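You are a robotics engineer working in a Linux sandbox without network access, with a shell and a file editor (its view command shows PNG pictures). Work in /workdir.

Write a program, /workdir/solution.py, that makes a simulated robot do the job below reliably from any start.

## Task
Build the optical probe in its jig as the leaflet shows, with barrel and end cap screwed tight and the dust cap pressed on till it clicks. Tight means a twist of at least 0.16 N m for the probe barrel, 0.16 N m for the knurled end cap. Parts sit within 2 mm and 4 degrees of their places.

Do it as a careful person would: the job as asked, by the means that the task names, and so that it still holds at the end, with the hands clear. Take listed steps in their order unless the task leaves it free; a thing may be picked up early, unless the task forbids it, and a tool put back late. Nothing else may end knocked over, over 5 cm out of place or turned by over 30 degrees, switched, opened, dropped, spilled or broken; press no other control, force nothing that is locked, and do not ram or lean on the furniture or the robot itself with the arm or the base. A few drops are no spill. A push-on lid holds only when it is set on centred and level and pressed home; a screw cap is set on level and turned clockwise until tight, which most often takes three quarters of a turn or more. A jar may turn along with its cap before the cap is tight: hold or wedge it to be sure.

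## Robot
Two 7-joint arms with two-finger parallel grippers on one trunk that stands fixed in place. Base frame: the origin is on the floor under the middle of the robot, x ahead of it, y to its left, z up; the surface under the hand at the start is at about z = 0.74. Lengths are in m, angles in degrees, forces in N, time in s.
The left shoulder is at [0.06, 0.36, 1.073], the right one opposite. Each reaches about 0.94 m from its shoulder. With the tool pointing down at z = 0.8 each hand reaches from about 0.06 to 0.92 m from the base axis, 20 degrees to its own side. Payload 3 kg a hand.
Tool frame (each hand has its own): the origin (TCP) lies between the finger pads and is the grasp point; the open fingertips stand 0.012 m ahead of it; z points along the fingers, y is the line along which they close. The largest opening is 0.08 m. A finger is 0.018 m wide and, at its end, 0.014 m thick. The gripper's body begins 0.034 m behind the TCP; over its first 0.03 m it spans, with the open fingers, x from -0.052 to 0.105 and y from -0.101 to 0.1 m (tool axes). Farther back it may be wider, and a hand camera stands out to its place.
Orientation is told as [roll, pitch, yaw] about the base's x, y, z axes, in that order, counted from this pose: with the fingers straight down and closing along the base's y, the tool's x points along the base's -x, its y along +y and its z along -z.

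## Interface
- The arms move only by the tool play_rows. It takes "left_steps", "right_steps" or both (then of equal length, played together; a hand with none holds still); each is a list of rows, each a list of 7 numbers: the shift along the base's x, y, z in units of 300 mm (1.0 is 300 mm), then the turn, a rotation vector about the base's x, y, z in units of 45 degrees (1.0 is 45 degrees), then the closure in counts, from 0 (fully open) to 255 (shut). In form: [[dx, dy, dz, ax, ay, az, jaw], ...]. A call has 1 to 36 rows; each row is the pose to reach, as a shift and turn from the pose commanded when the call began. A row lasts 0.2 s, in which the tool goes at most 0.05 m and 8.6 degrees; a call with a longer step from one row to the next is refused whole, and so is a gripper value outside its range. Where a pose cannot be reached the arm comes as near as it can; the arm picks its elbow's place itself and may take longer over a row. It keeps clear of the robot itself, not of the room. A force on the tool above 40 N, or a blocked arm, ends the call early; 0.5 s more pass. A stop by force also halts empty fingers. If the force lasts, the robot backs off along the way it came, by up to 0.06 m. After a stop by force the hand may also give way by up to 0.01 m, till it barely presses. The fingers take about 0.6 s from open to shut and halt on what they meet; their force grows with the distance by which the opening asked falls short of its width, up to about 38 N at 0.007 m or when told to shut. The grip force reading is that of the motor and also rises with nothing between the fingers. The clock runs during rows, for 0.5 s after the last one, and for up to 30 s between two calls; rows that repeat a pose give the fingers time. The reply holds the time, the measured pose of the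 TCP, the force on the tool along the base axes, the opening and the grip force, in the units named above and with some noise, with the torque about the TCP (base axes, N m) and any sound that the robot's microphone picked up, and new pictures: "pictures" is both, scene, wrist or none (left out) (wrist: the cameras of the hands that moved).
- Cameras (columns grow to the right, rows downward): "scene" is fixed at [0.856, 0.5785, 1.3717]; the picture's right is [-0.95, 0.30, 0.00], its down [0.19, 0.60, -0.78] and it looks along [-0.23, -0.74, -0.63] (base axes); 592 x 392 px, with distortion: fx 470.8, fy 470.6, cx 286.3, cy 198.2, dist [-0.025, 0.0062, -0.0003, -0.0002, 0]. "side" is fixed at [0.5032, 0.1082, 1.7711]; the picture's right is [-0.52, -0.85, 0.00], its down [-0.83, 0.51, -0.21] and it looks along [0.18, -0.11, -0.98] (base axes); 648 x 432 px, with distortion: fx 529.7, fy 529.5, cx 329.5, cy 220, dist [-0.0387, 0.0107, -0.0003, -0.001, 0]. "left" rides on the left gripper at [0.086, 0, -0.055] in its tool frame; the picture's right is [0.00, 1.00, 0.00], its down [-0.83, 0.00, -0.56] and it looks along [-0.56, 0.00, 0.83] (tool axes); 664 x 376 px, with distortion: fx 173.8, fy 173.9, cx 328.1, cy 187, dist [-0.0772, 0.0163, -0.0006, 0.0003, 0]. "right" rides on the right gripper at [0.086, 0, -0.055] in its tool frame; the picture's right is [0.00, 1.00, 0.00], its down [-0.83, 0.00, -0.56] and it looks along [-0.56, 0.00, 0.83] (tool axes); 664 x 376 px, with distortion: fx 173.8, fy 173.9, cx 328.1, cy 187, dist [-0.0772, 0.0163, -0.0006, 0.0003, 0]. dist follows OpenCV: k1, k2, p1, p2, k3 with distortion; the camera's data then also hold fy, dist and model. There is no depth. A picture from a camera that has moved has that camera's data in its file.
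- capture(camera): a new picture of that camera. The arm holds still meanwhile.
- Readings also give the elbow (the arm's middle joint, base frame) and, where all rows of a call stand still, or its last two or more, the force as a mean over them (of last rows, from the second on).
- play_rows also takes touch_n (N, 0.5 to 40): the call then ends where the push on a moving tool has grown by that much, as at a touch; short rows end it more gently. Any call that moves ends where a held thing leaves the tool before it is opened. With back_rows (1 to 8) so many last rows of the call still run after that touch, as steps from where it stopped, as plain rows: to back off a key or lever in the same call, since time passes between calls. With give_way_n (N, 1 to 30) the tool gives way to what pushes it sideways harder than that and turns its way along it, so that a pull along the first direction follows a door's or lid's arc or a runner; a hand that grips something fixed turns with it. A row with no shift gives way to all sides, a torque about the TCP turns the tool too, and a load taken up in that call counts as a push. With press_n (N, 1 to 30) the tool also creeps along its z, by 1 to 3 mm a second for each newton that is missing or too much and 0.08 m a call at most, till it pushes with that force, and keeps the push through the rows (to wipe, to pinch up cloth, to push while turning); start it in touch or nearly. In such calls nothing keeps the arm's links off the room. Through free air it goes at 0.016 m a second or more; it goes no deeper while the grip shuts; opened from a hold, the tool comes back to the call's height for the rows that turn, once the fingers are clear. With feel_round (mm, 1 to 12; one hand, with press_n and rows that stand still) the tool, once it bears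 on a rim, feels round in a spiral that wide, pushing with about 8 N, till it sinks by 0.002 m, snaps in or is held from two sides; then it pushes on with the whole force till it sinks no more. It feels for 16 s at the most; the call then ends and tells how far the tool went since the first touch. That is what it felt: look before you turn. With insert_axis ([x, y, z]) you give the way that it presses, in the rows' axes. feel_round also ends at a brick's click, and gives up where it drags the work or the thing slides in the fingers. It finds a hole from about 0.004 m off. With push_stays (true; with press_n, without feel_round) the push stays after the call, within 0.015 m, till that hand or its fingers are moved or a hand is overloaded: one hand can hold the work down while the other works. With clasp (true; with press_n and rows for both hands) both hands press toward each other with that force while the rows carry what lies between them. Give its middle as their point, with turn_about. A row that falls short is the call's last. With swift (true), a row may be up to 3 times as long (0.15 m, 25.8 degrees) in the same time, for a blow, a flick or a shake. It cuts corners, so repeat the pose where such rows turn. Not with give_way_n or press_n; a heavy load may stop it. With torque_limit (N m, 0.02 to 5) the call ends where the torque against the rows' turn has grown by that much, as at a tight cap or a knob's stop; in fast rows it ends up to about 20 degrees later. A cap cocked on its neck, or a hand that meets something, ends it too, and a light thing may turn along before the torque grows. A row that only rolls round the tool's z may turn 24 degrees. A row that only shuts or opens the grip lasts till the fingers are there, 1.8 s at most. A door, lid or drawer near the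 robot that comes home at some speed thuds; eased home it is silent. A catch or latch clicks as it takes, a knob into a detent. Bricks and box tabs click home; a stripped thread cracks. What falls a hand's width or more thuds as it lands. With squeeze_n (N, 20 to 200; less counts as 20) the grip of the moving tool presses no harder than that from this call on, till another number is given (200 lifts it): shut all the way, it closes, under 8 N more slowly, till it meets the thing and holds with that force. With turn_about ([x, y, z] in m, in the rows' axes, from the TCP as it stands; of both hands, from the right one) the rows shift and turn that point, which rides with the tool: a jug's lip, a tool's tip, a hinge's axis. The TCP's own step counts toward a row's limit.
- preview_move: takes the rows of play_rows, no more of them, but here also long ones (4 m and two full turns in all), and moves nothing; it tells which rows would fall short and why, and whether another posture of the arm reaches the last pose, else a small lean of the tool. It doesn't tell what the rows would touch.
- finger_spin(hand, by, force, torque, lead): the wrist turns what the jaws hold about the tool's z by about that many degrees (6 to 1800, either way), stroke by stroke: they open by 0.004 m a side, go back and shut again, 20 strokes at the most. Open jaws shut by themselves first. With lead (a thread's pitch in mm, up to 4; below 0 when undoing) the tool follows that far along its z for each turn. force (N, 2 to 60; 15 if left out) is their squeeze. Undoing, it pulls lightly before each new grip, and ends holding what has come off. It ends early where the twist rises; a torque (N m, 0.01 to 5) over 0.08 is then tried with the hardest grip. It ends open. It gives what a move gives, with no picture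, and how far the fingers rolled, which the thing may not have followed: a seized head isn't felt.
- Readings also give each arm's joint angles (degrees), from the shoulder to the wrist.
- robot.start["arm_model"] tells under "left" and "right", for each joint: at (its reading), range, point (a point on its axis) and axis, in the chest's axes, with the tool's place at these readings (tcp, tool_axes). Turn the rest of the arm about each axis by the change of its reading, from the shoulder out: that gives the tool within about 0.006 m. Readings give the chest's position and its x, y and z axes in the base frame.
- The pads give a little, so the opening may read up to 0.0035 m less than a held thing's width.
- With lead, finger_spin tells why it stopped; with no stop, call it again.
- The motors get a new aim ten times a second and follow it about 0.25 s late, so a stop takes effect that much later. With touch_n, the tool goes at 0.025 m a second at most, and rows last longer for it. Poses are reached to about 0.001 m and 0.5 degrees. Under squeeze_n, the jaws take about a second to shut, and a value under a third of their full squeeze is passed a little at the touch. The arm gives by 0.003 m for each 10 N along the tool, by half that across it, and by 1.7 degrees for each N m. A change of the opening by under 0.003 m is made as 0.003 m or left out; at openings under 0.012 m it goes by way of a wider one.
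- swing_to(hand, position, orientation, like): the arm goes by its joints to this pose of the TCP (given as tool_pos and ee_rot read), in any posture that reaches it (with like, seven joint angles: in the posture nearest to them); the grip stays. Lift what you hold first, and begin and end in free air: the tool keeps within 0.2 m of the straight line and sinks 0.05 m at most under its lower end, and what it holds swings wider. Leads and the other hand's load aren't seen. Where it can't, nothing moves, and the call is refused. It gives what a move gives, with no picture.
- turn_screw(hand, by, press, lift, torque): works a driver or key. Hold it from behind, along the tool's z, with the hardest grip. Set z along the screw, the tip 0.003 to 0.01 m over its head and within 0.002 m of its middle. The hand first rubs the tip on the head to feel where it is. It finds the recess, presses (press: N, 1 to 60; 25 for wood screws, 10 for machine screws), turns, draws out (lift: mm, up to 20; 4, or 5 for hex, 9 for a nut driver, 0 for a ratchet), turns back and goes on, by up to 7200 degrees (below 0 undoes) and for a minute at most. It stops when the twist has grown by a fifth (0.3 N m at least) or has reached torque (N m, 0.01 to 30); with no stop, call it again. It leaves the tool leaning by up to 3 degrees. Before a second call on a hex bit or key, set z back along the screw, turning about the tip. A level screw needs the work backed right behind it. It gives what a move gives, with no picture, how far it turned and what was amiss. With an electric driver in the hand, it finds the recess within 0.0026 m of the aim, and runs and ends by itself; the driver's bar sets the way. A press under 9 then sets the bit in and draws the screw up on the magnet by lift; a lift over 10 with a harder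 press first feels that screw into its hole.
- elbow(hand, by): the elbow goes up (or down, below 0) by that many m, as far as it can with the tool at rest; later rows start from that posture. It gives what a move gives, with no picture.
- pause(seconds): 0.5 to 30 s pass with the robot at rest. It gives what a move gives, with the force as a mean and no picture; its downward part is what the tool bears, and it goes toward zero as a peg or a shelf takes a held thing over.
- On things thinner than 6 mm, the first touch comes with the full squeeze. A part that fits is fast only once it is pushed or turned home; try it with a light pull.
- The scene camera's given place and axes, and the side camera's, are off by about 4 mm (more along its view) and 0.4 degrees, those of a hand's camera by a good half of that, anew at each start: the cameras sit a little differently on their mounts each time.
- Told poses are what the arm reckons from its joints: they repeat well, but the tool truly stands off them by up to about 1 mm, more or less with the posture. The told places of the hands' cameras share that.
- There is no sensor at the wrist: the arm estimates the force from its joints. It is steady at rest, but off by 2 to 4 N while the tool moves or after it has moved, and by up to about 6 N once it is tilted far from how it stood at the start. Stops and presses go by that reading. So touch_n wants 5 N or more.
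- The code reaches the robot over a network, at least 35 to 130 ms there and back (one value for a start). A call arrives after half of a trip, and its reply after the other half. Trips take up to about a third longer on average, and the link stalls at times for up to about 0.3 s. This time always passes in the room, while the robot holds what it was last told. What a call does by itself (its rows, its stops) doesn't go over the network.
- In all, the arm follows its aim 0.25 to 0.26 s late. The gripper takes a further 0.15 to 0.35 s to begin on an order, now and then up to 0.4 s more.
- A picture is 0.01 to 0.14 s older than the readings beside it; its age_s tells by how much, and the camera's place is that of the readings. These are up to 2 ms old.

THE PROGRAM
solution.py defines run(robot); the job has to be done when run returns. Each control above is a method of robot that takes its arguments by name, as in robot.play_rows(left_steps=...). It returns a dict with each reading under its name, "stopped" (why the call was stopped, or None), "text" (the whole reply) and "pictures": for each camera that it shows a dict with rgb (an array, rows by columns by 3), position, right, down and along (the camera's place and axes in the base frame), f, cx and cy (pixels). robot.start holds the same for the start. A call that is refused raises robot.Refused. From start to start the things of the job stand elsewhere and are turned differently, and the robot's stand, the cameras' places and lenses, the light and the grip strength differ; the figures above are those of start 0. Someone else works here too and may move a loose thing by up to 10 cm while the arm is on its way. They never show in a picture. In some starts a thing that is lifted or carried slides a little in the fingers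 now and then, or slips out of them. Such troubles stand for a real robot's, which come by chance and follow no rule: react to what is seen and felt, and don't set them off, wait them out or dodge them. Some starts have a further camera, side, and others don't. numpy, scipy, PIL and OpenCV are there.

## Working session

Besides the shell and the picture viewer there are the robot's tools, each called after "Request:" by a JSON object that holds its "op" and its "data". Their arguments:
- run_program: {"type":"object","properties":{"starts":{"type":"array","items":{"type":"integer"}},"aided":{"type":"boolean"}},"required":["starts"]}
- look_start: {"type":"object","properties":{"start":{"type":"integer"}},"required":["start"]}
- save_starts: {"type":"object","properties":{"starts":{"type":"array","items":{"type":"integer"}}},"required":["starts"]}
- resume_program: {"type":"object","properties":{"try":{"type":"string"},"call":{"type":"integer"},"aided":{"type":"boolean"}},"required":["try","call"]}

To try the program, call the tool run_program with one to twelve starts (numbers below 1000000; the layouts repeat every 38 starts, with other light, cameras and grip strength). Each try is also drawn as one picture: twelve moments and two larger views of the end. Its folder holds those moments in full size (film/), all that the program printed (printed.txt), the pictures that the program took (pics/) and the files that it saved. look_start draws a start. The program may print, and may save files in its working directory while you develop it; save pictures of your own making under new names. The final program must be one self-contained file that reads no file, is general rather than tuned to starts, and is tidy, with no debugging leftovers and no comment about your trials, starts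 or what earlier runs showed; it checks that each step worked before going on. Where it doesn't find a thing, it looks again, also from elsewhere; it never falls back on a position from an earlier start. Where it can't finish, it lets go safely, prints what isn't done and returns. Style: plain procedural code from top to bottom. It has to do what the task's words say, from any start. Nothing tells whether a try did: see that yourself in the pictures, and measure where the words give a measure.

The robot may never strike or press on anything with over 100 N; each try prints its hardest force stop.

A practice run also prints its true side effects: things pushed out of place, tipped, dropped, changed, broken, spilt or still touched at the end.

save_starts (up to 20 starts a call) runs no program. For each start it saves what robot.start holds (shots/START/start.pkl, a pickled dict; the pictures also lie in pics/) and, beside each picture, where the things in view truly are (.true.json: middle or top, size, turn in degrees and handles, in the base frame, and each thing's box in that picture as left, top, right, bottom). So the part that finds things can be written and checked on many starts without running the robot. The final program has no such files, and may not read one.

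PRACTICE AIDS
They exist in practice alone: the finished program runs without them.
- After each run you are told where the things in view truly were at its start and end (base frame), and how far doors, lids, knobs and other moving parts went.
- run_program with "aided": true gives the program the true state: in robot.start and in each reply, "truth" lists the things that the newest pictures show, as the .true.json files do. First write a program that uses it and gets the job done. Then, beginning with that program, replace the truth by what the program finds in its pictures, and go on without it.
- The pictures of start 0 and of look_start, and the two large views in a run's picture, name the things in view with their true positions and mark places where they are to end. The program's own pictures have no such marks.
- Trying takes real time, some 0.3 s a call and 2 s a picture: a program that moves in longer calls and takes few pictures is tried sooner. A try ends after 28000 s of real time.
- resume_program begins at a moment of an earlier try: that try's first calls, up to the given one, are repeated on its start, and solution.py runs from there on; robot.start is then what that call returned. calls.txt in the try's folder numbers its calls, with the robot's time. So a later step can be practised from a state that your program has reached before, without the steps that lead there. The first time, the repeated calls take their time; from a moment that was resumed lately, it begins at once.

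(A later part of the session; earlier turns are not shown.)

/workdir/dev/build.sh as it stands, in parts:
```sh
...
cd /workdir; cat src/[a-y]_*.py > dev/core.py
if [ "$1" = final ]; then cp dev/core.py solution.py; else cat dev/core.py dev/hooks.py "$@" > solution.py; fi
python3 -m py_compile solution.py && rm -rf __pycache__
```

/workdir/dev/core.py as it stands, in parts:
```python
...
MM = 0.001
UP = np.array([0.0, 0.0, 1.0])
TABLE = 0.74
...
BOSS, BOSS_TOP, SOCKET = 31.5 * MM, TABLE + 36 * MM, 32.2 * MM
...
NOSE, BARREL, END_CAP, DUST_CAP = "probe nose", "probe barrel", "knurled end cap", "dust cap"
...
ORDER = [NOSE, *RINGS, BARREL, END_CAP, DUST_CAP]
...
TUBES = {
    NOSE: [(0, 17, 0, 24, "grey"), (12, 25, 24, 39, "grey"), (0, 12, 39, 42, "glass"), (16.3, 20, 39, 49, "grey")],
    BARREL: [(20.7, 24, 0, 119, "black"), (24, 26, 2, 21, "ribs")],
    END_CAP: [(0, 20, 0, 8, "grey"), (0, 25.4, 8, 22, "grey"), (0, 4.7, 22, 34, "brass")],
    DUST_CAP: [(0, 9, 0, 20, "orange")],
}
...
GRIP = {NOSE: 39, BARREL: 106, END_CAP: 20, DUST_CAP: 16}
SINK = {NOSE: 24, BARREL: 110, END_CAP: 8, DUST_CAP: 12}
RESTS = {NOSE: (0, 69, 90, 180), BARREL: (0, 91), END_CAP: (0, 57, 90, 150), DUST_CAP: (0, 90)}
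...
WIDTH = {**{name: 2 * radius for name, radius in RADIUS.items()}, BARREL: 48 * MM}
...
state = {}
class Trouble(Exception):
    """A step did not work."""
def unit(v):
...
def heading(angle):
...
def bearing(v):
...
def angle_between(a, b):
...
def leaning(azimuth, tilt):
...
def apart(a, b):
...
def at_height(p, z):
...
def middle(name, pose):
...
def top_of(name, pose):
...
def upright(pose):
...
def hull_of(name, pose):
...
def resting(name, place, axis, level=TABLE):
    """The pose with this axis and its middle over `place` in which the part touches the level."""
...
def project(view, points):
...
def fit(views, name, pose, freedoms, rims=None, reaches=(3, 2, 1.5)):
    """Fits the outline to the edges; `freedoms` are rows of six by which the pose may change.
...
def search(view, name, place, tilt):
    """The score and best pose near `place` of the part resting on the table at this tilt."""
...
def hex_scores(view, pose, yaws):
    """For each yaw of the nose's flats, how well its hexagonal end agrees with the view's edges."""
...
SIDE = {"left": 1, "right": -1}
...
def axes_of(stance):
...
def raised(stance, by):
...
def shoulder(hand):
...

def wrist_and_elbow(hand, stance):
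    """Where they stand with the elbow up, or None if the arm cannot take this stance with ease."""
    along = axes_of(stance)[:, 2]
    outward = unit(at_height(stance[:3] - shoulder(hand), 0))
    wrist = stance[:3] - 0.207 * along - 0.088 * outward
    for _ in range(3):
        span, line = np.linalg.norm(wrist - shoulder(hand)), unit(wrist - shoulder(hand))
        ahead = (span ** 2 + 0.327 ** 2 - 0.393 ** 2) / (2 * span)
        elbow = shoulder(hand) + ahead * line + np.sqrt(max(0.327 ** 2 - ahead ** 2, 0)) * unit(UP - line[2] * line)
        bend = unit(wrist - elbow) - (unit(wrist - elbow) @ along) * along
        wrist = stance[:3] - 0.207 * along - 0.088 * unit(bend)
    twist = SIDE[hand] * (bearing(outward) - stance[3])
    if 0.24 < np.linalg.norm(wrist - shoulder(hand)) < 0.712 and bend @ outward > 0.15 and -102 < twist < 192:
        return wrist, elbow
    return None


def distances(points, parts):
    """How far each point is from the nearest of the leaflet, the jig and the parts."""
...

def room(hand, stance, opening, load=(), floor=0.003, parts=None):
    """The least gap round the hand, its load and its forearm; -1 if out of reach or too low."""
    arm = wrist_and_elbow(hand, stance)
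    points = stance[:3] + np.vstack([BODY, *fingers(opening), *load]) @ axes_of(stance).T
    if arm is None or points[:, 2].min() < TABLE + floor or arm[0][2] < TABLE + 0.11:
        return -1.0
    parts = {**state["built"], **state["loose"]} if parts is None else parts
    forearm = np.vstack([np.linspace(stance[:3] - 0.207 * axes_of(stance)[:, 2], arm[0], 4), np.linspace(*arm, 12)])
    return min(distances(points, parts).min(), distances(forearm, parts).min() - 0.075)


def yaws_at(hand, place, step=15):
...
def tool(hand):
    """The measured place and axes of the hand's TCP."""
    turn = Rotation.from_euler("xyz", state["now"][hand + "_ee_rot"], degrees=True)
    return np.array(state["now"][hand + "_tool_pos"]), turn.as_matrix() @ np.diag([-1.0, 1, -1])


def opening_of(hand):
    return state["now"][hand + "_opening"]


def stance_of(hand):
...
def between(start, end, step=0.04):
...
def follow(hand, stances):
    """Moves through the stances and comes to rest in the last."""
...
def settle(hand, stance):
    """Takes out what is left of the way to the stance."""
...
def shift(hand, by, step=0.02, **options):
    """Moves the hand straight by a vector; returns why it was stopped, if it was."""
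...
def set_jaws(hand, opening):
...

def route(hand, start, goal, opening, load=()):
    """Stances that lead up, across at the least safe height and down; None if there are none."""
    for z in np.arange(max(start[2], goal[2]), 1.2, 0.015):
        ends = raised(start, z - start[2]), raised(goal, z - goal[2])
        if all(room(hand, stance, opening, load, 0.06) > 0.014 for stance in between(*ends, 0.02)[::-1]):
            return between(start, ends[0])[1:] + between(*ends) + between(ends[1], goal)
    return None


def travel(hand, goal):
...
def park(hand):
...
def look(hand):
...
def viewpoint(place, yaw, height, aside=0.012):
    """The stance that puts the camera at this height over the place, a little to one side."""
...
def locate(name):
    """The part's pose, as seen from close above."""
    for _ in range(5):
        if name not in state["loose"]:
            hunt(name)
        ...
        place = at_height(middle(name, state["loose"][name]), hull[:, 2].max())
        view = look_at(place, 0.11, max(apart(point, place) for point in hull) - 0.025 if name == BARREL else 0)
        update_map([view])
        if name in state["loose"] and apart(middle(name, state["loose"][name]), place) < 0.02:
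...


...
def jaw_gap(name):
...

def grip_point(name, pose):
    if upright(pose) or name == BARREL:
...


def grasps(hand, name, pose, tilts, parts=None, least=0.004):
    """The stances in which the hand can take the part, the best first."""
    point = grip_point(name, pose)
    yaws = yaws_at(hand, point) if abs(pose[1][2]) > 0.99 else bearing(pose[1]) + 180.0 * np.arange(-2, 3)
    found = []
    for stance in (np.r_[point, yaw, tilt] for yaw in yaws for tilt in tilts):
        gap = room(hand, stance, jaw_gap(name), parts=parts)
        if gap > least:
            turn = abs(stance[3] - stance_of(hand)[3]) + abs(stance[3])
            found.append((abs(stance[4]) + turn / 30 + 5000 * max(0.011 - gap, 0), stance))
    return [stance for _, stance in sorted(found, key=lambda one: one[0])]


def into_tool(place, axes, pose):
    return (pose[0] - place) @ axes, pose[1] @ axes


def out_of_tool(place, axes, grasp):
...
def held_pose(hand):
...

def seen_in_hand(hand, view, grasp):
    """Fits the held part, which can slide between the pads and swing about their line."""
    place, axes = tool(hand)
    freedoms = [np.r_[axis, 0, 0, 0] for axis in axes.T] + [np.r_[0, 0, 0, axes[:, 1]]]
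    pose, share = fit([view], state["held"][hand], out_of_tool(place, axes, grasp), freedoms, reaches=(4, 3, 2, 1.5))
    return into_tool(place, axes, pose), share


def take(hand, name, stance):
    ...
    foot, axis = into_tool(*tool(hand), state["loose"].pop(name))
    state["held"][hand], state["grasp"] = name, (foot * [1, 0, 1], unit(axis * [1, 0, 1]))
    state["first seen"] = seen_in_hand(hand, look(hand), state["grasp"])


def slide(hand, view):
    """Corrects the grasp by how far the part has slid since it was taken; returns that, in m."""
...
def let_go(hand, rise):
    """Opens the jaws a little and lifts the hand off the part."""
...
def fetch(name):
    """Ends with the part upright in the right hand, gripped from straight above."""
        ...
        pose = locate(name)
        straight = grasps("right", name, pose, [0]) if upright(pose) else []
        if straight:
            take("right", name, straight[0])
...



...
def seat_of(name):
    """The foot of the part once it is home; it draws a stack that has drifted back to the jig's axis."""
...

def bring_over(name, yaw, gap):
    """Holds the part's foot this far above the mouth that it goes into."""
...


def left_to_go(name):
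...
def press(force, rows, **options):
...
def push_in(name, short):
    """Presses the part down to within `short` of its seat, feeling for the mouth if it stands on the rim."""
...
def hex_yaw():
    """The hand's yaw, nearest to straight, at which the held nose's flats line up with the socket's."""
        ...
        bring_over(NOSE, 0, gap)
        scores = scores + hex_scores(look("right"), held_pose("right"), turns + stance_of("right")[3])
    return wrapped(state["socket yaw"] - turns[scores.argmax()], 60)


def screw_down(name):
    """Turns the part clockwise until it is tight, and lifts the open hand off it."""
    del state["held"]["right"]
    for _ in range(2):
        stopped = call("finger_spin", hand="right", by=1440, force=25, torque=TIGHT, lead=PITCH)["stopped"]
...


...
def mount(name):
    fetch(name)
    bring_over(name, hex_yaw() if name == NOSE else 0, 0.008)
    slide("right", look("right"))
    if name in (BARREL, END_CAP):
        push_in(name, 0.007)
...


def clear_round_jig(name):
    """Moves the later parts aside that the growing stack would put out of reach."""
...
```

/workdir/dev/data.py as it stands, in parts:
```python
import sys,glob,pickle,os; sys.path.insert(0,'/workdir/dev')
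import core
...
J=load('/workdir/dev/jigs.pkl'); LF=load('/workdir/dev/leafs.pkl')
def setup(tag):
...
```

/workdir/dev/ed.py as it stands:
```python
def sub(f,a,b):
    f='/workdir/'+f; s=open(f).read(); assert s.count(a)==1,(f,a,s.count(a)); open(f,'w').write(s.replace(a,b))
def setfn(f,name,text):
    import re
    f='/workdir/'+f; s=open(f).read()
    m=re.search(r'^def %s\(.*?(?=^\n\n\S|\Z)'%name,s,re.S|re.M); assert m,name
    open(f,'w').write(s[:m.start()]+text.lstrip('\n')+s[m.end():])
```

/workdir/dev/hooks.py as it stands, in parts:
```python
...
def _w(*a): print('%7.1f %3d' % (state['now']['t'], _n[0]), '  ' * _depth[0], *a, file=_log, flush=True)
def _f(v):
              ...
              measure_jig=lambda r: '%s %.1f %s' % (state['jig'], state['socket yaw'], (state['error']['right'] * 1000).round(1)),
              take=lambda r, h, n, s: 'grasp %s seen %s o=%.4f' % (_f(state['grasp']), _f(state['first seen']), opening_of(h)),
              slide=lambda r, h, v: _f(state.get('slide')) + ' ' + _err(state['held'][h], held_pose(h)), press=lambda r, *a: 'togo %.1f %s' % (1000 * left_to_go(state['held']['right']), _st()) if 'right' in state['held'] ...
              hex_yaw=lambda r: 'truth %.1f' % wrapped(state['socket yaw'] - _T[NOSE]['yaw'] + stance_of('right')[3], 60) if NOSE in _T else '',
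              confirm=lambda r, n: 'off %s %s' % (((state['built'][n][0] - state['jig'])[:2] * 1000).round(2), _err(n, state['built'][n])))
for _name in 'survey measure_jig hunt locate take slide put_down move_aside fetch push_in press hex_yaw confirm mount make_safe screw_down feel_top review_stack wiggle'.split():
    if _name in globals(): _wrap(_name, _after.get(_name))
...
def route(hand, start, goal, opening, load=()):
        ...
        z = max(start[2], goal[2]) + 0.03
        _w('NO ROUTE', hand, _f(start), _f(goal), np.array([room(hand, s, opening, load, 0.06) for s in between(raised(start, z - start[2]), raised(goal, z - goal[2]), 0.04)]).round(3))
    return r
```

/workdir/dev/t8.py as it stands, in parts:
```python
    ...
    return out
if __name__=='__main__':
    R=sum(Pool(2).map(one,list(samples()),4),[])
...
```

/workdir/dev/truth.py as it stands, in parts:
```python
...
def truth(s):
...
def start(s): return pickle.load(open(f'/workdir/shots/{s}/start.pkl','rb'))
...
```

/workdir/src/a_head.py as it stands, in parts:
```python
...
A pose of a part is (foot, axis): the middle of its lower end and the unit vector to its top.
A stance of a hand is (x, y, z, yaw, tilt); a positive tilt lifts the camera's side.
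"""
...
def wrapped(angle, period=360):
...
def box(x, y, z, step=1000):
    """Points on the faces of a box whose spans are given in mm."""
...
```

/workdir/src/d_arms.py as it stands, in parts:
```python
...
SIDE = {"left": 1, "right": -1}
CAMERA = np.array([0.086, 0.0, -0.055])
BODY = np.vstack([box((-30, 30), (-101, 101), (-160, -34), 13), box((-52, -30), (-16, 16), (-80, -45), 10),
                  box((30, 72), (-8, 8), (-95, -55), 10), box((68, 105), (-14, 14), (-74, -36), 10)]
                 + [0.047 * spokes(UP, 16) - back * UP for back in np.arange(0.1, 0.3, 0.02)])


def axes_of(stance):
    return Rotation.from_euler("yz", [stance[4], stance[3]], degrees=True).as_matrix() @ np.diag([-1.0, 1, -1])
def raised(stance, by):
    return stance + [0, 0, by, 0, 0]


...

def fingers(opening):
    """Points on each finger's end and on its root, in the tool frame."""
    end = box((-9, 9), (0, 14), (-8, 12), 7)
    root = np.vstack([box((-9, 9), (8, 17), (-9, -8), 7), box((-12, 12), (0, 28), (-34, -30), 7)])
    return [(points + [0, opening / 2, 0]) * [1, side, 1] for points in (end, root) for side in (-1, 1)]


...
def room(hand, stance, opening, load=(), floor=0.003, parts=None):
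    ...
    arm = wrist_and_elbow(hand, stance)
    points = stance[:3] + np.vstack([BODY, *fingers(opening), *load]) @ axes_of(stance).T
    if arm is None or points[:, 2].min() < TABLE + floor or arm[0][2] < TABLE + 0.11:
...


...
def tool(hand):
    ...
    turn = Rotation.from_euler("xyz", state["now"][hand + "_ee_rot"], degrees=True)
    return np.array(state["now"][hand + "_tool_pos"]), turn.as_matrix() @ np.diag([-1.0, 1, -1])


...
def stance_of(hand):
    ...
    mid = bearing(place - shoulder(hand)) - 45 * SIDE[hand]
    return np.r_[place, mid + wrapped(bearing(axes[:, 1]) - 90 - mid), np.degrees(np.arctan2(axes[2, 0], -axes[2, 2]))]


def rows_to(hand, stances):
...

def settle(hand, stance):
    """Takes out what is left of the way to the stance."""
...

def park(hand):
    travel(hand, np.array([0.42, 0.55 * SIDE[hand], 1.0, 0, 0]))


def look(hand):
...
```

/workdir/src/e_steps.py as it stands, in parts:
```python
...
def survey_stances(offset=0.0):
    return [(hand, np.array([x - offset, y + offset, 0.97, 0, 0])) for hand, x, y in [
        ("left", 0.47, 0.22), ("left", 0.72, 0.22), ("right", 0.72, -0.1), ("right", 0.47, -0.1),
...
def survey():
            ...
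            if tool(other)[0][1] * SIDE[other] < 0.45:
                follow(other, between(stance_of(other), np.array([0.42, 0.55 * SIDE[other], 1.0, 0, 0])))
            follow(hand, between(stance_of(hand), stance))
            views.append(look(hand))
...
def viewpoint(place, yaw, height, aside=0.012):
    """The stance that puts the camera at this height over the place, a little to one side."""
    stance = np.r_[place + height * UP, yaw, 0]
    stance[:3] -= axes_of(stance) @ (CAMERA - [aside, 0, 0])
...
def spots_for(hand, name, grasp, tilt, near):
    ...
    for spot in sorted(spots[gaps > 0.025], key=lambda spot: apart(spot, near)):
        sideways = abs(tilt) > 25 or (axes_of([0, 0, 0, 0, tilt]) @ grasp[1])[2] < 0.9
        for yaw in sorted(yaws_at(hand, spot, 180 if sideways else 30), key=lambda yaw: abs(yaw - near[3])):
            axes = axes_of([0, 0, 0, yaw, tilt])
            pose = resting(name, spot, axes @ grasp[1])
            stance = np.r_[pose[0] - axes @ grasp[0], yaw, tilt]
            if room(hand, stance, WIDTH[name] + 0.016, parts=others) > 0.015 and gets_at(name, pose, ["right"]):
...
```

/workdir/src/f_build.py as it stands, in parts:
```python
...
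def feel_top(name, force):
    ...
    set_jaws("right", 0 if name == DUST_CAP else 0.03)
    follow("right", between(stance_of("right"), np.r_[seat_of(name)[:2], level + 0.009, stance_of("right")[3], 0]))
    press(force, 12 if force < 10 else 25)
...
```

```bash
cd /workdir/dev && python3 - <<'E'
from ed import *
# reach with slack
setfn('src/d_arms.py','wrist_and_elbow','''
def wrist_and_elbow(hand, stance, ease):
    """Where they stand with the elbow up, or None if the arm cannot take this stance.

    `ease` (0 to 1) is the share of the usual margin that is kept from the arm's limits.
    """
    along = axes_of(stance)[:, 2]
    outward = unit(at_height(stance[:3] - shoulder(hand), 0))
    wrist = stance[:3] - 0.207 * along - 0.088 * outward
    for _ in range(3):
        span, line = np.linalg.norm(wrist - shoulder(hand)), unit(wrist - shoulder(hand))
        ahead = (span ** 2 + 0.327 ** 2 - 0.393 ** 2) / (2 * span)
        elbow = shoulder(hand) + ahead * line + np.sqrt(max(0.327 ** 2 - ahead ** 2, 0)) * unit(UP - line[2] * line)
        bend = unit(wrist - elbow) - (unit(wrist - elbow) @ along) * along
        wrist = stance[:3] - 0.207 * along - 0.088 * unit(bend)
    twist = SIDE[hand] * (bearing(outward) - stance[3])
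    if (0.22 + 0.02 * ease < np.linalg.norm(wrist - shoulder(hand)) < 0.716 - 0.01 * ease
            and bend @ outward > 0.05 + 0.1 * ease and abs(twist - 45) < 152 - 12 * ease):
        return wrist, elbow
    return None
''')
sub('src/d_arms.py','floor=0.003, parts=None):','floor=0.003, parts=None, ease=1):')
sub('src/d_arms.py','wrist_and_elbow(hand, stance)\n    points','wrist_and_elbow(hand, stance, ease)\n    points')
setfn('src/d_arms.py','route','''
def route(hand, start, goal, opening, load=()):
    """Stances that lead up, across at the least safe height and down; None if there are none."""
    for z in np.arange(min(start[2], goal[2]), 1.2, 0.012):
        ends = raised(start, max(z - start[2], 0)), raised(goal, max(z - goal[2], 0))
        if all(room(hand, stance, opening, load, 0.06, ease=0) > 0.014 for stance in between(*ends, 0.02)[::-1]):
            return between(start, ends[0])[1:] + between(*ends) + between(ends[1], goal)
    return None
''')
setfn('src/e_steps.py','look_at','''
def look_at(place, height, beyond=0.0, like=None):
    """Looks down on the place, with the right hand and a yaw like the given one if it can.

    `beyond` moves the place down the picture.
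    """
    for hand, rise, aside in [(hand, rise, aside) for aside in (0.012, 0.05, 0.1) for rise in (0, 0.04, 0.08, 0.14)
                              for hand in ("right", "left")]:
        for yaw in sorted(yaws_at(hand, place), key=lambda yaw: abs(yaw - (stance_of(hand)[3] if like is None else like))):
            stance = viewpoint(place, yaw, height + rise, aside + beyond)
            if room(hand, stance, 0.08, floor=0.055) > 0.015 and route(hand, stance_of(hand), stance, 0.08):
                travel(hand, stance)
                return look(hand)
    raise Trouble("no camera gets over that place")
''')
sub('src/e_steps.py','''        view = look_at(place, 0.11, max(apart(point, place) for point in hull) - 0.025 if name == BARREL else 0)
''','''        # Seen at the yaw of the grip, the part's place in the hand is free of the arm's own errors.
        yaws = [stance[3] for stance in straight_grasps(name, state["loose"][name])]
        view = look_at(place, 0.11, max(0, max(apart(point, place) for point in hull) - 0.03), *yaws[:1])
''')
setfn('src/e_steps.py','grip_point','''
def grip_points(name, pose):
    """Where the TCP may take the part, the best first."""
    if upright(pose):
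        return [pose[0] + pose[1] * GRIP[name] * MM]
    if name == BARREL:
        return [pose[0] + pose[1] * along * MM + 0.002 * UP for along in (GRIP[name], 82, 58, 34)]
    _, _, low, high, _ = max(TUBES[name], key=lambda tube: tube[1])
    along = GRIP[name] * MM + 0.001 if abs(pose[1][2]) < 0.7 else (low + high) / 2 * MM
    point = pose[0] + pose[1] * along + 0.004 * UP
    return [at_height(point, max(point[2], TABLE + 0.018))]
''')
setfn('src/e_steps.py','grasps','''
def grasps(hand, name, pose, tilts, parts=None, least=0.004):
    """The stances in which the hand can take the part, the best first."""
    yaws = yaws_at(hand, pose[0]) if abs(pose[1][2]) > 0.99 else bearing(pose[1]) + 180.0 * np.arange(-2, 3)
    found = []
    for rank, point in enumerate(grip_points(name, pose)):
        for stance in (np.r_[point, yaw, tilt] for yaw in yaws for tilt in tilts):
            gap = room(hand, stance, jaw_gap(name), parts=parts)
            if gap > least:
                found.append((abs(stance[4]) + abs(stance[3]) / 15 + 15 * rank + 5000 * max(0.011 - gap, 0), stance))
    return [stance for _, stance in sorted(found, key=lambda one: one[0])]


def straight_grasps(name, pose):
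    return grasps("right", name, pose, [0]) if upright(pose) else []
''')
sub('src/e_steps.py','''        straight = grasps("right", name, pose, [0]) if upright(pose) else []
''','''        straight = straight_grasps(name, pose)
''')
sub('src/e_steps.py','''    state["held"][hand], state["grasp"] = name, (foot * [1, 0, 1], unit(axis * [1, 0, 1]))
    state["first seen"] = seen_in_hand(hand, look(hand), state["grasp"])
''','''    state["held"][hand], state["grasp"] = name, (foot * [1, 0, 1], unit(axis * [1, 0, 1]))
    state["as taken"] = state["grasp"], seen_in_hand(hand, look(hand), state["grasp"])
''')
setfn('src/e_steps.py','seen_in_hand','''
def seen_in_hand(hand, view, grasp):
    """Fits the held part, which can slide between the pads and swing about their line."""
    place, axes = tool(hand)
    freedoms = [np.r_[axis, 0, 0, 0] for axis in axes.T] + [np.r_[0, 0, 0, axes[:, 1]]]
    pose, _ = fit([view], state["held"][hand], out_of_tool(place, axes, grasp), freedoms, reaches=(4, 3, 2, 1.5))
    return into_tool(place, axes, pose)
''')
setfn('src/e_steps.py','slide','''
def check_grasp(hand):
    """Looks how the part lies in the fingers now and corrects the grasp; returns the view."""
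    name, view, (grasp, before) = state["held"][hand], look(hand), state["as taken"]
    after = seen_in_hand(hand, view, before)
    pixels = [project(view, hull_of(name, out_of_tool(*tool(hand), seen))) for seen in (before, after)]
    state["slide"] = np.abs(pixels[1] - pixels[0])[:, 1].mean(), after[0] - before[0], angle_between(after[1], before[1])
    if np.abs(pixels[1] - pixels[0])[:, 1].mean() > 1.2:
        grasp = grasp[0] + after[0] - before[0], unit(grasp[1] + after[1] - before[1])
    state["grasp"] = np.array([grasp[0][0], after[0][1], grasp[0][2]]), grasp[1]
    return view
''')
setfn('src/f_build.py','bring_over','''
def plumb_tilt():
    """The hand's tilt at which the held part stands upright."""
    return float(np.degrees(np.arctan2(state["grasp"][1][0], -state["grasp"][1][2])))


def bring_over(name, yaw, gap):
    """Holds the part upright with its foot this far above the mouth that it goes into."""
    stance = np.r_[seat_of(name) + (SINK[name] * MM + gap) * UP, yaw, plumb_tilt()]
    stance[:3] -= axes_of(stance) @ state["grasp"][0]
    if apart(stance, tool("right")[0]) < 0.01:
        follow("right", between(stance_of("right"), stance)[1:])
    else:
        travel("right", stance)
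    settle("right", stance)
''')
sub('src/f_build.py','''        scores = scores + hex_scores(look("right"), held_pose("right"), turns + stance_of("right")[3])''','''        scores = scores + hex_scores(check_grasp("right"), held_pose("right"), turns + stance_of("right")[3])''')
sub('src/f_build.py','''    bring_over(name, hex_yaw() if name == NOSE else 0, 0.008)
    slide("right", look("right"))
    if name in (BARREL, END_CAP):''','''    bring_over(name, 0, 0.05 if name == NOSE else 0.012)
    if name != NOSE:
        check_grasp("right")
        bring_over(name, 0, 0.004)
    if name == NOSE:
        key_in(hex_yaw())
        let_go("right", 0.03)
    elif name in (BARREL, END_CAP):''')
sub('src/f_build.py','''def screw_down(name):
    """Turns the part clockwise until it is tight, and lifts the open hand off it."""
    del state["held"]["right"]
    for _ in range(2):''','''def key_in(yaw):
    """Presses the nose into the socket, trying yaws farther and farther off while it does not sink."""
    for turn in [0] + [side * step for step in range(3, 31, 3) for side in (-1, 1)]:
        bring_over(NOSE, yaw + turn, 0.001)
        press(10, 12)
        if left_to_go(NOSE) < 0.016:
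            push_in(NOSE, 0.002)
            return
    raise Trouble(f"the {NOSE} did not go in")


def screw_down(name):
    """Turns the part clockwise until it is tight, and lifts the open hand off it."""
    del state["held"]["right"]
    set_jaws("right", WIDTH[name] + 0.012)
    follow("right", [np.r_[state["jig"][:2], tool("right")[0][2], 0, 0]] * 2)
    for _ in range(3):''')
sub('src/f_build.py','by=1440','by=900')
sub('dev/hooks.py',"""'grasp %s seen %s o=%.4f' % (_f(state['grasp']), _f(state['first seen']), opening_of(h))""","""'grasp %s o=%.4f' % (_f(state['as taken']), opening_of(h))""")
sub('dev/hooks.py',"""slide=lambda r, h, v:""","""check_grasp=lambda r, h:""")
sub('dev/hooks.py',"""take slide put_down""","""take check_grasp key_in put_down""")
sub('dev/hooks.py',"""room(hand, s, opening, load, 0.06)""","""room(hand, s, opening, load, 0.06, ease=0)""")
sub('dev/rings.py',"""' slide ' in L[i-1]: out+=' slide'+re.search(r'(\\(\\[.*)',l2).group(1)""","""' check_grasp ' in L[i-1]: out+=' slide'+l2.split('->')[1]""")
E
cat > dry.py <<'E'
import sys,time; sys.path.insert(0,'/workdir/dev')
from data import *
import core
def dry(s,shake=None,verbose=False):
    T=truth(s); log=[]
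    setup('s%d'%s); state['jig']=np.array([round(J[s][0],2),round(J[s][1],2),BOSS_TOP])
    now={}
    for h in SIDE: now.update({h+'_tool_pos':np.array([0.42,0.55*SIDE[h],1.0]),h+'_ee_rot':np.zeros(3),h+'_opening':0.08})
    state.update(now=now,jaw={h:0 for h in SIDE},error={h:np.zeros(6) for h in SIDE})
    for n in ORDER:
        t=T[n]; state['loose'][n]=resting(n,t['centre'],leaning(t['yaw'],91) if n==BARREL else UP)
    rng=np.random.default_rng(shake)
    def call(control,**a):
        for h in SIDE:
            if h+'_steps' in a:
                r=np.array(a[h+'_steps'][-1]); now[h+'_tool_pos']=now[h+'_tool_pos']+r[:3]*.3
                now[h+'_ee_rot']=(Rotation.from_rotvec(r[3:6]*45,degrees=True)*Rotation.from_euler('xyz',now[h+'_ee_rot'],degrees=True)).as_euler('xyz',degrees=True)
                now[h+'_opening']=0.08*(1-r[6]/255) if r[6]<255 else WIDTH[state['cur']]-.001
        return {'stopped':None}
    core.call=call; core.look=lambda h:{}; core.update_map=lambda v:None; core.best_shift=lambda v,n,p,*a:(1,p); core.seen_in_hand=lambda h,v,g:g
    def take(h,n,st):
        state['cur']=n; _take(h,n,st); log.append('%s:%s%.0f/%.0f'%(n[:8],h[0],st[3],st[4]))
    def put_down(h,st):
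        n=state['held'][h]; travel(h,raised(st,0.012)); shift(h,-0.012*UP); pose=held_pose(h)
        tilt = min(RESTS[n], key=lambda tilt: abs(tilt - angle_between(pose[1], UP)) - 30 * (tilt == 0))
        let_go(h, hull_of(n, pose)[:, 2].max() + 0.03 - tool(h)[0][2]); state['loose'][n]=resting(n, middle(n, pose), leaning(bearing(pose[1]), tilt))
        log[-1]+='>(%.2f %.2f %.0f/%.0f %d)'%(st[0],st[1],st[3],st[4],tilt)
    core.take=take; core.put_down=put_down; core.search=lambda v,n,pl,t:(1,state['loose'][n])
    try:
        for n in ORDER:
            clear_round_jig(n)
            if shake is not None and rng.random()<0.3:
                for _ in range(100):
                    d=rng.uniform(0.03,0.1)*heading(rng.uniform(0,360)); pose=(state['loose'][n][0]+d,state['loose'][n][1])
                    if distances(hull_of(n,pose),{k:v for k,v in {**state['loose'],**state['built']}.items() if k!=n}).min()>0.012 and 0.36<middle(n,pose)[0]<0.9:
                        state['loose'][n]=pose; log.append('[%s moved to %.2f %.2f]'%(n[:8],*middle(n,pose)[:2])); break
            fetch(n); log.pop()
            bring_over(n,0,0.012); shift('right',-(0.012+SINK[n]*MM)*UP); let_go('right',0.03)
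            pose=(seat_of(n),UP); look_at(top_of(n,pose),0.1); state['built'][n]=pose
        park('right')
    except Trouble as t: log.append('FAIL at %s: %s'%(n,t))
    return log
_take=core.take
if __name__=='__main__':
    for s in (range(38) if sys.argv[1]=='all' else map(int,sys.argv[1].split(','))):
        t=time.time(); l=dry(s,int(sys.argv[2])+s if len(sys.argv)>2 else None); print(s,state['jig'][:2],'%.0fs'%(time.time()-t),*l,flush=True)
E
cd ..; dev/build.sh; python3 dev/dry.py all 2>&1 | cut -c1-250 | grep -v "^there is no way"
```

```text
Still running in the background as job /tmp/bash_jobs.1000/76d9c908e5d8 (pid 3632).
```

```bash
cat /tmp/bash_jobs.1000/76d9c908e5d8/stdout /tmp/bash_jobs.1000/76d9c908e5d8/stderr | sed 's/probe //g' | cut -c1-230
```

```text
0 [ 0.71 -0.11] 20s spacer t:r139/10>(0.63 -0.29 127/10 0) purple f:l27/0>(0.60 0.07 32/0 0) ba:r-48/0>(0.58 0.09 -51/0 91) ba:r-51/20>(0.60 0.07 -51/-71 0)
1 [ 0.61 -0.1 ] 13s dust cap:r35/0>(0.72 -0.26 39/0 0) ba:l-31/-30>(0.57 0.10 63/61 0)
2 [ 0.66 -0.1 ] 16s spacer t:l-3/0>(0.48 0.19 8/0 0) green le:l-2/0>(0.54 0.13 34/0 0) ba:l-162/40>(0.42 -0.02 -137/-51 0)
3 [ 0.71 -0.1 ] 19s blue len:r33/-10>(0.75 -0.29 36/-10 0) no:l6/0>(0.51 0.16 6/0 0) spacer t:l14/0>(0.60 0.07 2/0 0) green le:l-4/0>(0.60 0.07 2/0 0) ba:l-44/0>(0.61 0.09 -118/0 91) ba:l-118/40>(0.57 0.04 -122/-51 0)
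4 [ 0.6  -0.11] 21s red aper:r-6/0>(0.75 -0.26 8/0 0) ba:r69/-10>(0.51 -0.43 87/-10 91) ba:r-93/40>(0.51 -0.44 -100/-51 0) FAIL at dust cap: there is no way to take the dust cap
5 [ 0.66 -0.15] 14s purple f:r-7/-10>(0.60 0.07 -21/-10 0) green le:l2/0>(0.51 0.16 6/0 0) ba:l-76/-30>(0.63 0.04 61/61 0) dust cap:l-6/0>(0.60 0.07 2/0 0)
6 [ 0.76 -0.1 ] 14s blue len:l8/-10>(0.57 0.04 -2/-10 0) red aper:r-3/-20>(0.75 -0.29 -54/-20 0) green le:l3/0>(0.51 0.16 6/0 0) ba:l-52/-30>(0.63 0.04 -119/61 0)
7 [ 0.61 -0.1 ] 14s black ba:r-30/0>(0.72 -0.26 -21/0 0) knurled :r6/0>(0.63 -0.29 7/0 0) ba:l17/10>(0.57 0.10 -117/-76 0)
8 [ 0.71 -0.15] 25s purple f:r-3/-20>(0.63 0.04 215/-20 0) dust cap:r-7/0>(0.51 -0.17 -7/0 0) no:l3/0>(0.57 0.10 3/0 0) green le:l1/0>(0.57 0.10 3/0 0) ba:r40/-30>(0.75 -0.35 -89/61 0)
9 [ 0.7  -0.21] 23s dust cap:r-35/0>(0.72 -0.41 26/0 0) spacer t:l-2/0>(0.63 0.04 1/0 0) purple f:l-1/0>(0.54 0.13 4/0 0) ba:r83/0>(0.66 -0.02 120/0 91) ba:r120/40>(0.63 0.01 123/-51 0)
10 [ 0.66 -0.05] 18s spacer t:r-19/-10>(0.54 0.10 -16/-10 0) purple f:l-0/0>(0.45 0.22 10/0 0) ba:l46/30>(0.54 0.13 64/-61 0)
11 [ 0.66 -0.15] 22s no:r-5/-10>(0.63 0.04 5/-10 0) green le:r5/-10>(0.63 0.04 35/-10 0) ba:r-21/40>(0.48 0.07 -44/-51 0) dust cap:l14/0>(0.63 0.04 1/0 0)
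12 [ 0.71 -0.16] 20s spacer t:r4/0>(0.51 -0.20 20/0 0) black ba:r45/-10>(0.75 -0.38 58/-10 0) ba:r-5/-10>(0.49 0.09 -46/-10 91) ba:r-46/40>(0.54 0.04 -50/-51 0)
there is no free way for the right hand
there is no free way for the right hand
there is no free way for the right hand
there is no free way for the right hand
13 [ 0.71 -0.15] 32s knurled :r2/-10>(0.75 -0.35 1/-10 0) purple f:l-0/0>(0.60 0.07 2/0 0) FAIL at pressure ring: there is no way to take the pressure ring
14 [ 0.76 -0.11] 29s red aper:r20/-10>(0.75 -0.32 33/-10 0) green le:r27/-10>(0.57 -0.05 31/-10 0) black ba:r-6/-20>(0.75 -0.44 113/-20 0) no:l2/0>(0.57 0.10 -27/0 0) FAIL at barrel: there is no way to take the barrel
15 [ 0.66 -0.11] 21s ba:r36/0>(0.75 -0.34 96/0 91) dust cap:r-75/0>(0.66 -0.32 4/0 0) spacer t:l-5/0>(0.48 0.19 8/0 0) green le:l-6/0>(0.60 0.07 2/0 0) purple f:l-6/0>(0.60 0.07 2/0 0) ba:r-84/40>(0.75 -0.35 -89/-51 0)
16 [ 0.61 -0.1 ] 13s dust cap:r5/0>(0.66 -0.29 7/0 0) ba:l-11/40>(0.48 0.19 68/-51 0)
17 [ 0.66 -0.06] 20s green le:l-9/-10>(0.48 0.19 8/-10 0) purple f:r-21/-10>(0.66 -0.26 -21/-10 0) dust cap:r-6/0>(0.75 -0.35 -59/0 0) ba:l-21/10>(0.51 0.13 63/-76 0)
18 [ 0.61 -0.1 ] 18s spacer t:l-36/-10>(0.57 0.10 -87/-10 0) knurled :r5/0>(0.72 -0.26 9/0 0) purple f:l-6/0>(0.57 0.10 -87/0 0) ba:l-165/40>(0.45 0.01 -132/-51 0)
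19 [ 0.76 -0.05] 19s pressure:r161/30>(0.63 -0.26 100/30 0) purple f:l-51/0>(0.57 0.10 -57/0 0) ba:l83/40>(0.60 0.07 62/-51 0)
20 [ 0.61 -0.1 ] 19s purple f:l7/0>(0.45 0.22 10/0 0) ba:r100/-30>(0.57 0.10 132/61 0)
21 [ 0.6 -0.1] 17s spacer t:l2/0>(0.57 0.10 3/0 0) ba:r97/40>(0.42 0.19 147/-51 0) knurled :l1/0>(0.57 0.10 3/0 0)
22 [ 0.66 -0.15] 14s spacer t:r-6/-10>(0.51 0.01 39/-10 0) purple f:l4/0>(0.51 0.16 6/0 0) ba:l-98/-30>(0.54 0.13 -116/61 0)
23 [ 0.71 -0.15] 14s blue len:r24/-10>(0.60 0.04 37/-10 0) knurled :r-6/-10>(0.75 -0.35 1/-10 0) ba:l-99/0>(0.59 0.05 -118/0 91) ba:l-118/40>(0.54 0.04 -124/-51 0)
24 [ 0.66 -0.04] 13s spacer t:l4/-10>(0.54 0.13 4/-10 0) ba:l-85/-30>(0.54 0.13 -116/61 0)
25 [ 0.71 -0.16] 13s ba:l-32/0>(0.64 0.06 -119/0 91) ba:l-119/40>(0.60 0.01 -123/-51 0)
26 [ 0.66 -0.05] 16s purple f:r-19/-20>(0.72 -0.23 41/-20 0) ba:r19/0>(0.57 0.07 -46/0 91) ba:r-46/20>(0.54 0.10 -46/-71 0)
27 [ 0.66 -0.15] 22s pressure:r4/0>(0.75 -0.32 3/0 0) dust cap:r-1/0>(0.75 -0.38 58/0 0) spacer t:l3/0>(0.54 0.13 4/0 0) ba:l-14/20>(0.63 0.04 -119/-71 0)
28 [ 0.61 -0.01] 18s no:l-1/0>(0.48 0.19 8/0 0) pressure:l5/0>(0.51 0.16 36/0 0) ba:l-33/-10>(0.48 0.19 -112/76 0)
29 [ 0.66 -0.15] 27s spacer t:l-5/0>(0.63 0.04 1/0 0) FAIL at barrel: there is no way to take the barrel
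30 [ 0.71 -0.1 ] 24s purple f:r172/30>(0.72 -0.29 96/30 0) ba:r175/40>(0.60 0.07 -51/-51 0) FAIL at dust cap: there is no way to take the dust cap
31 [ 0.71 -0.05] 23s red aper:r19/-20>(0.75 -0.26 8/-20 0) blue len:l-6/0>(0.57 0.10 3/0 0) spacer t:l-13/0>(0.57 0.10 -27/0 0) ba:l-78/-10>(0.58 0.12 -117/-10 91) ba:l-117/40>(0.54 0.07 -121/-51 0)
32 [ 0.71 -0.25] 19s purple f:r19/-10>(0.66 -0.02 -60/-10 0) knurled :r-1/-10>(0.72 -0.53 -14/-10 0) ba:l-165/40>(0.54 -0.14 -136/-51 0)
33 [ 0.76 -0.15] 36s purple f:r11/-10>(0.69 -0.35 61/-10 0) no:r-4/-10>(0.63 0.01 3/-10 0) spacer t:l5/0>(0.54 0.13 4/0 0) ba:l11/0>(0.64 0.06 61/0 91) ba:l61/40>(0.63 0.04 61/-51 0) FAIL at dust cap: no camera gets over that plac
34 [ 0.61 -0.1 ] 20s dust cap:r20/0>(0.60 -0.29 7/0 0) green le:l-59/0>(0.57 0.10 -27/0 0) ba:l-96/20>(0.57 0.10 -117/-71 0)
35 [ 0.61 -0.11] 23s green le:l-4/0>(0.57 0.10 3/0 0) ba:r71/-30>(0.45 0.22 146/61 0)
36 [ 0.71 -0.15] 17s pressure:r28/-10>(0.72 -0.35 1/-10 0) no:r27/-10>(0.57 0.01 36/-10 0) spacer t:l4/0>(0.54 0.13 4/0 0) green le:l-4/0>(0.57 0.04 28/0 0) FAIL at barrel: there is no free way for the right hand
37 [ 0.66 -0.2 ] 12s no:l-4/-20>(0.54 0.07 -1/-20 0) ba:r113/40>(0.48 -0.05 126/-51 0)
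```

```bash
cd /workdir && python3 - <<'E'
import sys; sys.path.insert(0,'dev')
from ed import *
sub('dev/dry.py',"np.array([round(J[s][0],2),round(J[s][1],2),BOSS_TOP])","np.array([round((J[s][0]-.01)*20)/20+.01,round(J[s][1]*20)/20,BOSS_TOP])")
sub('dev/dry.py',"log.append('FAIL at %s: %s'%(n,t))","log.append('FAIL at %s: %s'%(n,t)); log.append('| at %s axis %.0f leaf %s'%(middle(n,state['loose'][n])[:2],bearing(state['loose'][n][1]),np.array(state['leaflet'])) if n in state['loose'] else str(stance_of('right')))")
E
python3 dev/dry.py 4,13,14,29 2>&1 | uniq > /tmp/a.txt & python3 dev/dry.py 30,33,36 2>&1 | uniq > /tmp/b.txt; wait; cat /tmp/a.txt /tmp/b.txt | cut -c1-330
```

```text
there is no way to take the dust cap
4 [ 0.61 -0.1 ] 30s red aper:r-6/0>(0.75 -0.26 8/0 0) probe ba:l-111/40>(0.42 -0.11 37/-51 0) FAIL at dust cap: there is no way to take the dust cap | at [ 0.851 -0.305] axis 0 leaf [ 0.828 -0.044 -1.   ]
there is no free way for the right hand
there is no way to take the pressure ring
13 [ 0.71 -0.15] 31s knurled :r2/-10>(0.75 -0.35 1/-10 0) purple f:l-0/0>(0.60 0.07 2/0 0) FAIL at pressure ring: there is no way to take the pressure ring | at [ 0.847 -0.058] axis 0 leaf [ 0.922 -0.122 -3.   ]
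there is no way to take the probe barrel
14 [ 0.76 -0.1 ] 35s red aper:r20/-10>(0.75 -0.29 6/-10 0) green le:l-71/-10>(0.57 -0.05 -69/-10 0) black ba:r-6/-20>(0.75 -0.44 -97/-20 0) probe no:l2/0>(0.57 0.10 -27/0 0) FAIL at probe barrel: there is no way to take the probe barrel | at [ 0.863 -0.144] axis 103 leaf [ 0.974 -0.046 -8.5  ]
there is no way to take the probe barrel
there is no way to take the dust cap
there is no way to take the probe barrel
there is no way to take the dust cap
there is no way to take the probe barrel
there is no way to take the dust cap
there is no way to take the probe barrel
there is no way to take the dust cap
there is no way to take the probe barrel
there is no way to take the dust cap
there is no way to take the probe barrel
there is no way to take the dust cap
there is no way to take the probe barrel
there is no way to take the dust cap
there is no way to take the probe barrel
there is no way to take the dust cap
29 [ 0.66 -0.15] 40s spacer t:l-5/0>(0.63 0.04 1/0 0) FAIL at probe barrel: there is no way to take the probe barrel | at [ 0.731 -0.125] axis -87 leaf [ 0.876 -0.1    0.   ]
there is no way to take the dust cap
30 [ 0.71 -0.1 ] 26s purple f:r172/30>(0.72 -0.29 96/30 0) probe ba:r175/40>(0.60 0.07 -51/-51 0) FAIL at dust cap: there is no way to take the dust cap | at [ 0.855 -0.319] axis 0 leaf [ 0.898 -0.154  0.   ]
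there is no way to take the dust cap
33 [ 0.76 -0.15] 33s purple f:r11/-10>(0.69 -0.35 61/-10 0) probe no:r-4/-10>(0.63 0.01 3/-10 0) spacer t:l5/0>(0.54 0.13 4/0 0) probe ba:l11/0>(0.64 0.06 61/0 91) probe ba:l61/40>(0.63 0.04 61/-51 0) FAIL at dust cap: no camera gets over that place | at [ 0.854 -0.101] axis 0 leaf [ 0.96  -0.172  3.   ]
36 [ 0.71 -0.15] 23s pressure:r28/-10>(0.72 -0.35 1/-10 0) probe no:r27/-10>(0.57 0.01 36/-10 0) spacer t:l4/0>(0.54 0.13 4/0 0) green le:l-4/0>(0.57 0.04 28/0 0) FAIL at probe barrel: there is no free way for the right hand | at [0.648 0.049] axis 119 leaf [ 0.922 -0.052 -5.5  ]
```

```bash
cd /workdir && python3 - <<'E'
import sys,re; sys.path.insert(0,'dev')
from ed import *
sub('src/a_head.py','A stance of a hand is (x, y, z, yaw, tilt); a positive tilt lifts the camera\'s side.','''A stance of a hand is (x, y, z, yaw, tilt, roll): tilt turns it about the line along which the
fingers close and lifts the camera's side when positive; roll slants that line.''')
setfn('src/d_arms.py','axes_of','''
def stance_at(place, yaw=0.0, tilt=0.0, roll=0.0):
    return np.r_[place, yaw, tilt, roll]


def axes_of(stance):
    return Rotation.from_euler("yxz", stance[[4, 5, 3]], degrees=True).as_matrix() @ DOWNWARD
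''')
sub('src/d_arms.py','CAMERA = ','DOWNWARD = np.diag([-1.0, 1, -1])\nCAMERA = ')
sub('src/d_arms.py','[0, 0, by, 0, 0]','stance_at(by * UP)')
sub('src/d_arms.py','turn.as_matrix() @ np.diag([-1.0, 1, -1])','turn.as_matrix() @ DOWNWARD')
sub('src/d_arms.py','''    return np.r_[place, mid + wrapped(bearing(axes[:, 1]) - 90 - mid), np.degrees(np.arctan2(axes[2, 0], -axes[2, 2]))]''','''    tilt, roll, yaw = Rotation.from_matrix(axes @ DOWNWARD).as_euler("yxz", degrees=True)
    return stance_at(place, mid + wrapped(yaw - mid), tilt, roll)''')
setfn('src/d_arms.py','room','''
def room(hand, stance, opening, load=(), floor=0.003, parts=None, ease=1):
    """The least gap round the hand, its load and its forearm; -1 if out of reach or too low."""
    arm = wrist_and_elbow(hand, stance, ease)
    if arm is None or arm[0][2] < TABLE + 0.11:
        return -1.0
    points = stance[:3] + np.vstack([BODY, fingers(opening).reshape(-1, 3), *load]) @ axes_of(stance).T
    if points[:, 2].min() < TABLE + floor or points[:len(BODY), 2].min() < TABLE + 0.011:
        return -1.0
    parts = {**state["built"], **state["loose"]} if parts is None else parts
    forearm = np.vstack([np.linspace(stance[:3] - 0.207 * axes_of(stance)[:, 2], arm[0], 4), np.linspace(*arm, 12)])
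    return min(distances(points, parts).min(), distances(forearm, parts).min() - 0.075)
''')
sub('src/d_arms.py','fingers(opening).reshape(-1, 3)','*fingers(opening)')
setfn('src/d_arms.py','fingers','''
def fingers(opening):
    """Points on each finger's end and on its root, in the tool frame."""
    return [(points + [0, opening / 2, 0]) * [1, side, 1] for points in FINGER for side in (-1, 1)]
''')
sub('src/d_arms.py','''for back in np.arange(0.1, 0.3, 0.02)])
''','''for back in np.arange(0.1, 0.3, 0.02)])
FINGER = [box((-9, 9), (0, 14), (-8, 12), 7),
          np.vstack([box((-9, 9), (8, 17), (-9, -8), 7), box((-12, 12), (0, 28), (-34, -30), 7)])]
''')
setfn('src/d_arms.py','route','''
def route(hand, start, goal, opening, load=()):
    """Stances that lead up, across at the least safe height and down; None if there are none."""
    for pull in (0, 0.1, 0.2):
        for z in np.arange(min(start[2], goal[2]), 1.2, 0.012):
            ends = [raised(stance, max(z - stance[2], 0)) for stance in (start, goal)]
            inner = [end + stance_at(pull * at_height(shoulder(hand) - end[:3], 0)) for end in ends]
            way = [ends[0], *inner, ends[1]]
            if all(room(hand, stance, opening, load, 0.06, ease=0) > 0.014 for stance in [*ends, *through(way, 0.02)]):
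                return through([start, *way, goal])
    return None
''')
setfn('src/d_arms.py','between','''
def through(corners, step=0.04):
    """Stances that lead straight from each of these to the next."""
    stances = []
    for start, end in zip(corners, corners[1:]):
        count = max(np.linalg.norm(end[:3] - start[:3]) / step, np.linalg.norm(end[3:] - start[3:]) / (190 * step))
        stances += list(np.linspace(start, end, 1 + int(np.ceil(count)))[1:])
    return stances or corners[-1:]
''')
sub('src/d_arms.py','''def settle(''','''def go_straight(hand, goal):
    follow(hand, through([stance_of(hand), goal]))


def settle(''')
setfn('src/d_arms.py','park','''
def park(hand):
    travel(hand, stance_at([0.42, 0.55 * SIDE[hand], 1.0]))
''')
sub('src/e_steps.py','np.array([x - offset, y + offset, 0.97, 0, 0])','stance_at([x - offset, y + offset, 0.97])')
sub('src/e_steps.py','follow(other, between(stance_of(other), np.array([0.42, 0.55 * SIDE[other], 1.0, 0, 0])))','go_straight(other, stance_at([0.42, 0.55 * SIDE[other], 1.0]))')
sub('src/e_steps.py','follow(hand, between(stance_of(hand), stance))','go_straight(hand, stance)')
sub('src/e_steps.py','np.r_[place + height * UP, yaw, 0]','stance_at(place + height * UP, yaw)')
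sub('src/e_steps.py','''        return [pose[0] + pose[1] * along * MM + 0.002 * UP for along in (GRIP[name], 82, 58, 34)]''','''        return [pose[0] + (pose[1] * along + lift * UP) * MM for lift in (2, 7) for along in (GRIP[name], 82, 58, 34)]''')
sub('src/e_steps.py','''    point = pose[0] + pose[1] * along + 0.004 * UP
    return [at_height(point, max(point[2], TABLE + 0.018))]''','''    return [pose[0] + pose[1] * along + 0.004 * UP]''')
setfn('src/e_steps.py','grasps','''
def grasps(hand, name, pose, tilts, parts=None, least=0.004):
    """The stances in which the hand can take the part, the best first."""
    on_end = abs(pose[1][2]) > 0.99
    yaws = yaws_at(hand, pose[0]) if on_end else bearing(pose[1]) + 180.0 * np.arange(-2, 3)
    leans = [(tilt, 0) for tilt in tilts] + [(0, roll) for roll in (-16, -8, 8, 16) if name == BARREL and not on_end]
    found = []
    for rank, point in enumerate(grip_points(name, pose)):
        for stance in (stance_at(point, yaw, *lean) for yaw in yaws for lean in leans):
            lowest = (np.vstack(fingers(jaw_gap(name))) @ axes_of(stance)[2]).min()
            stance[2] = max(stance[2], TABLE + 0.0039 - lowest)
            gap = room(hand, stance, jaw_gap(name), parts=parts)
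            if gap > least:
                cost = abs(stance[3]) / 15 + abs(stance[4]) + 3 * abs(stance[5]) + 15 * rank + 5000 * max(0.011 - gap, 0)
                found.append((cost, stance))
    return [stance for _, stance in sorted(found, key=lambda one: one[0])]
''')
sub('src/e_steps.py','axes_of([0, 0, 0, 0, tilt])','axes_of(stance_at(near[:3], 0, tilt))')
sub('src/e_steps.py','axes_of([0, 0, 0, yaw, tilt])','axes_of(stance_at(spot, yaw, tilt))')
sub('src/e_steps.py','np.r_[pose[0] - axes @ grasp[0], yaw, tilt]','stance_at(pose[0] - axes @ grasp[0], yaw, tilt)')
sub('src/f_build.py','np.r_[seat_of(name) + (SINK[name] * MM + gap) * UP, yaw, plumb_tilt()]','stance_at(seat_of(name) + (SINK[name] * MM + gap) * UP, yaw, plumb_tilt())')
sub('src/f_build.py','follow("right", between(stance_of("right"), stance)[1:])','go_straight("right", stance)')
sub('src/f_build.py','follow("right", [np.r_[state["jig"][:2], tool("right")[0][2], 0, 0]] * 2)','go_straight("right", stance_at(at_height(state["jig"], tool("right")[0][2])))')
sub('src/f_build.py','follow("right", between(stance_of("right"), np.r_[seat_of(name)[:2], level + 0.009, stance_of("right")[3], 0]))','go_straight("right", stance_at(at_height(seat_of(name), level + 0.009), stance_of("right")[3]))')
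sub('dev/hooks.py','between(raised(start, z - start[2]), raised(goal, z - goal[2]), 0.04)','through([raised(start, z - start[2]), raised(goal, z - goal[2])], 0.04)')
E
dev/build.sh; grep -n "between(" src/*.py | grep -v angle_
cat > /tmp/go.py <<'E'
def go():
    rng=np.random.default_rng(1); n=0
    state['loose']={}; state['built']={}
    while n<70:
        hand='right'
        st=stance_at([rng.uniform(.4,.9),rng.uniform(-.55,.25),rng.choice([.766,.846])],0,rng.choice([0,-20,-30,40,61,-51,-71,76]))
        st[3]=rng.choice(yaws_at(hand,st))
        if room(hand,st,0.07)<0.01: continue
        near=[st+np.r_[d] for d in ([.03,0,0,0,0,0],[0,0,0,15,0,0],[0,0,0,-15,0,0],[0,0,0,0,10,0],[0,0,0,0,-10,0])]
        if all(wrist_and_elbow(hand,s,1) for s in near): continue
        way=route(hand,stance_of(hand),st,0.07)
        if not way: continue
        way=way[::-1][::3][::-1]; n+=1
        r=call('preview_move',right_steps=[[*map(float,q),0] for q in rows_to(hand,way)])
        _w(_f(st),len(way),{k:v for k,v in r.items() if k not in('text','truth')} if n<2 else '',r['text'][:260].replace('\n',' | '))
E
dev/resume.sh runs/016_start54/v187.pkl /tmp/go.py
```

```text
(no output)
```

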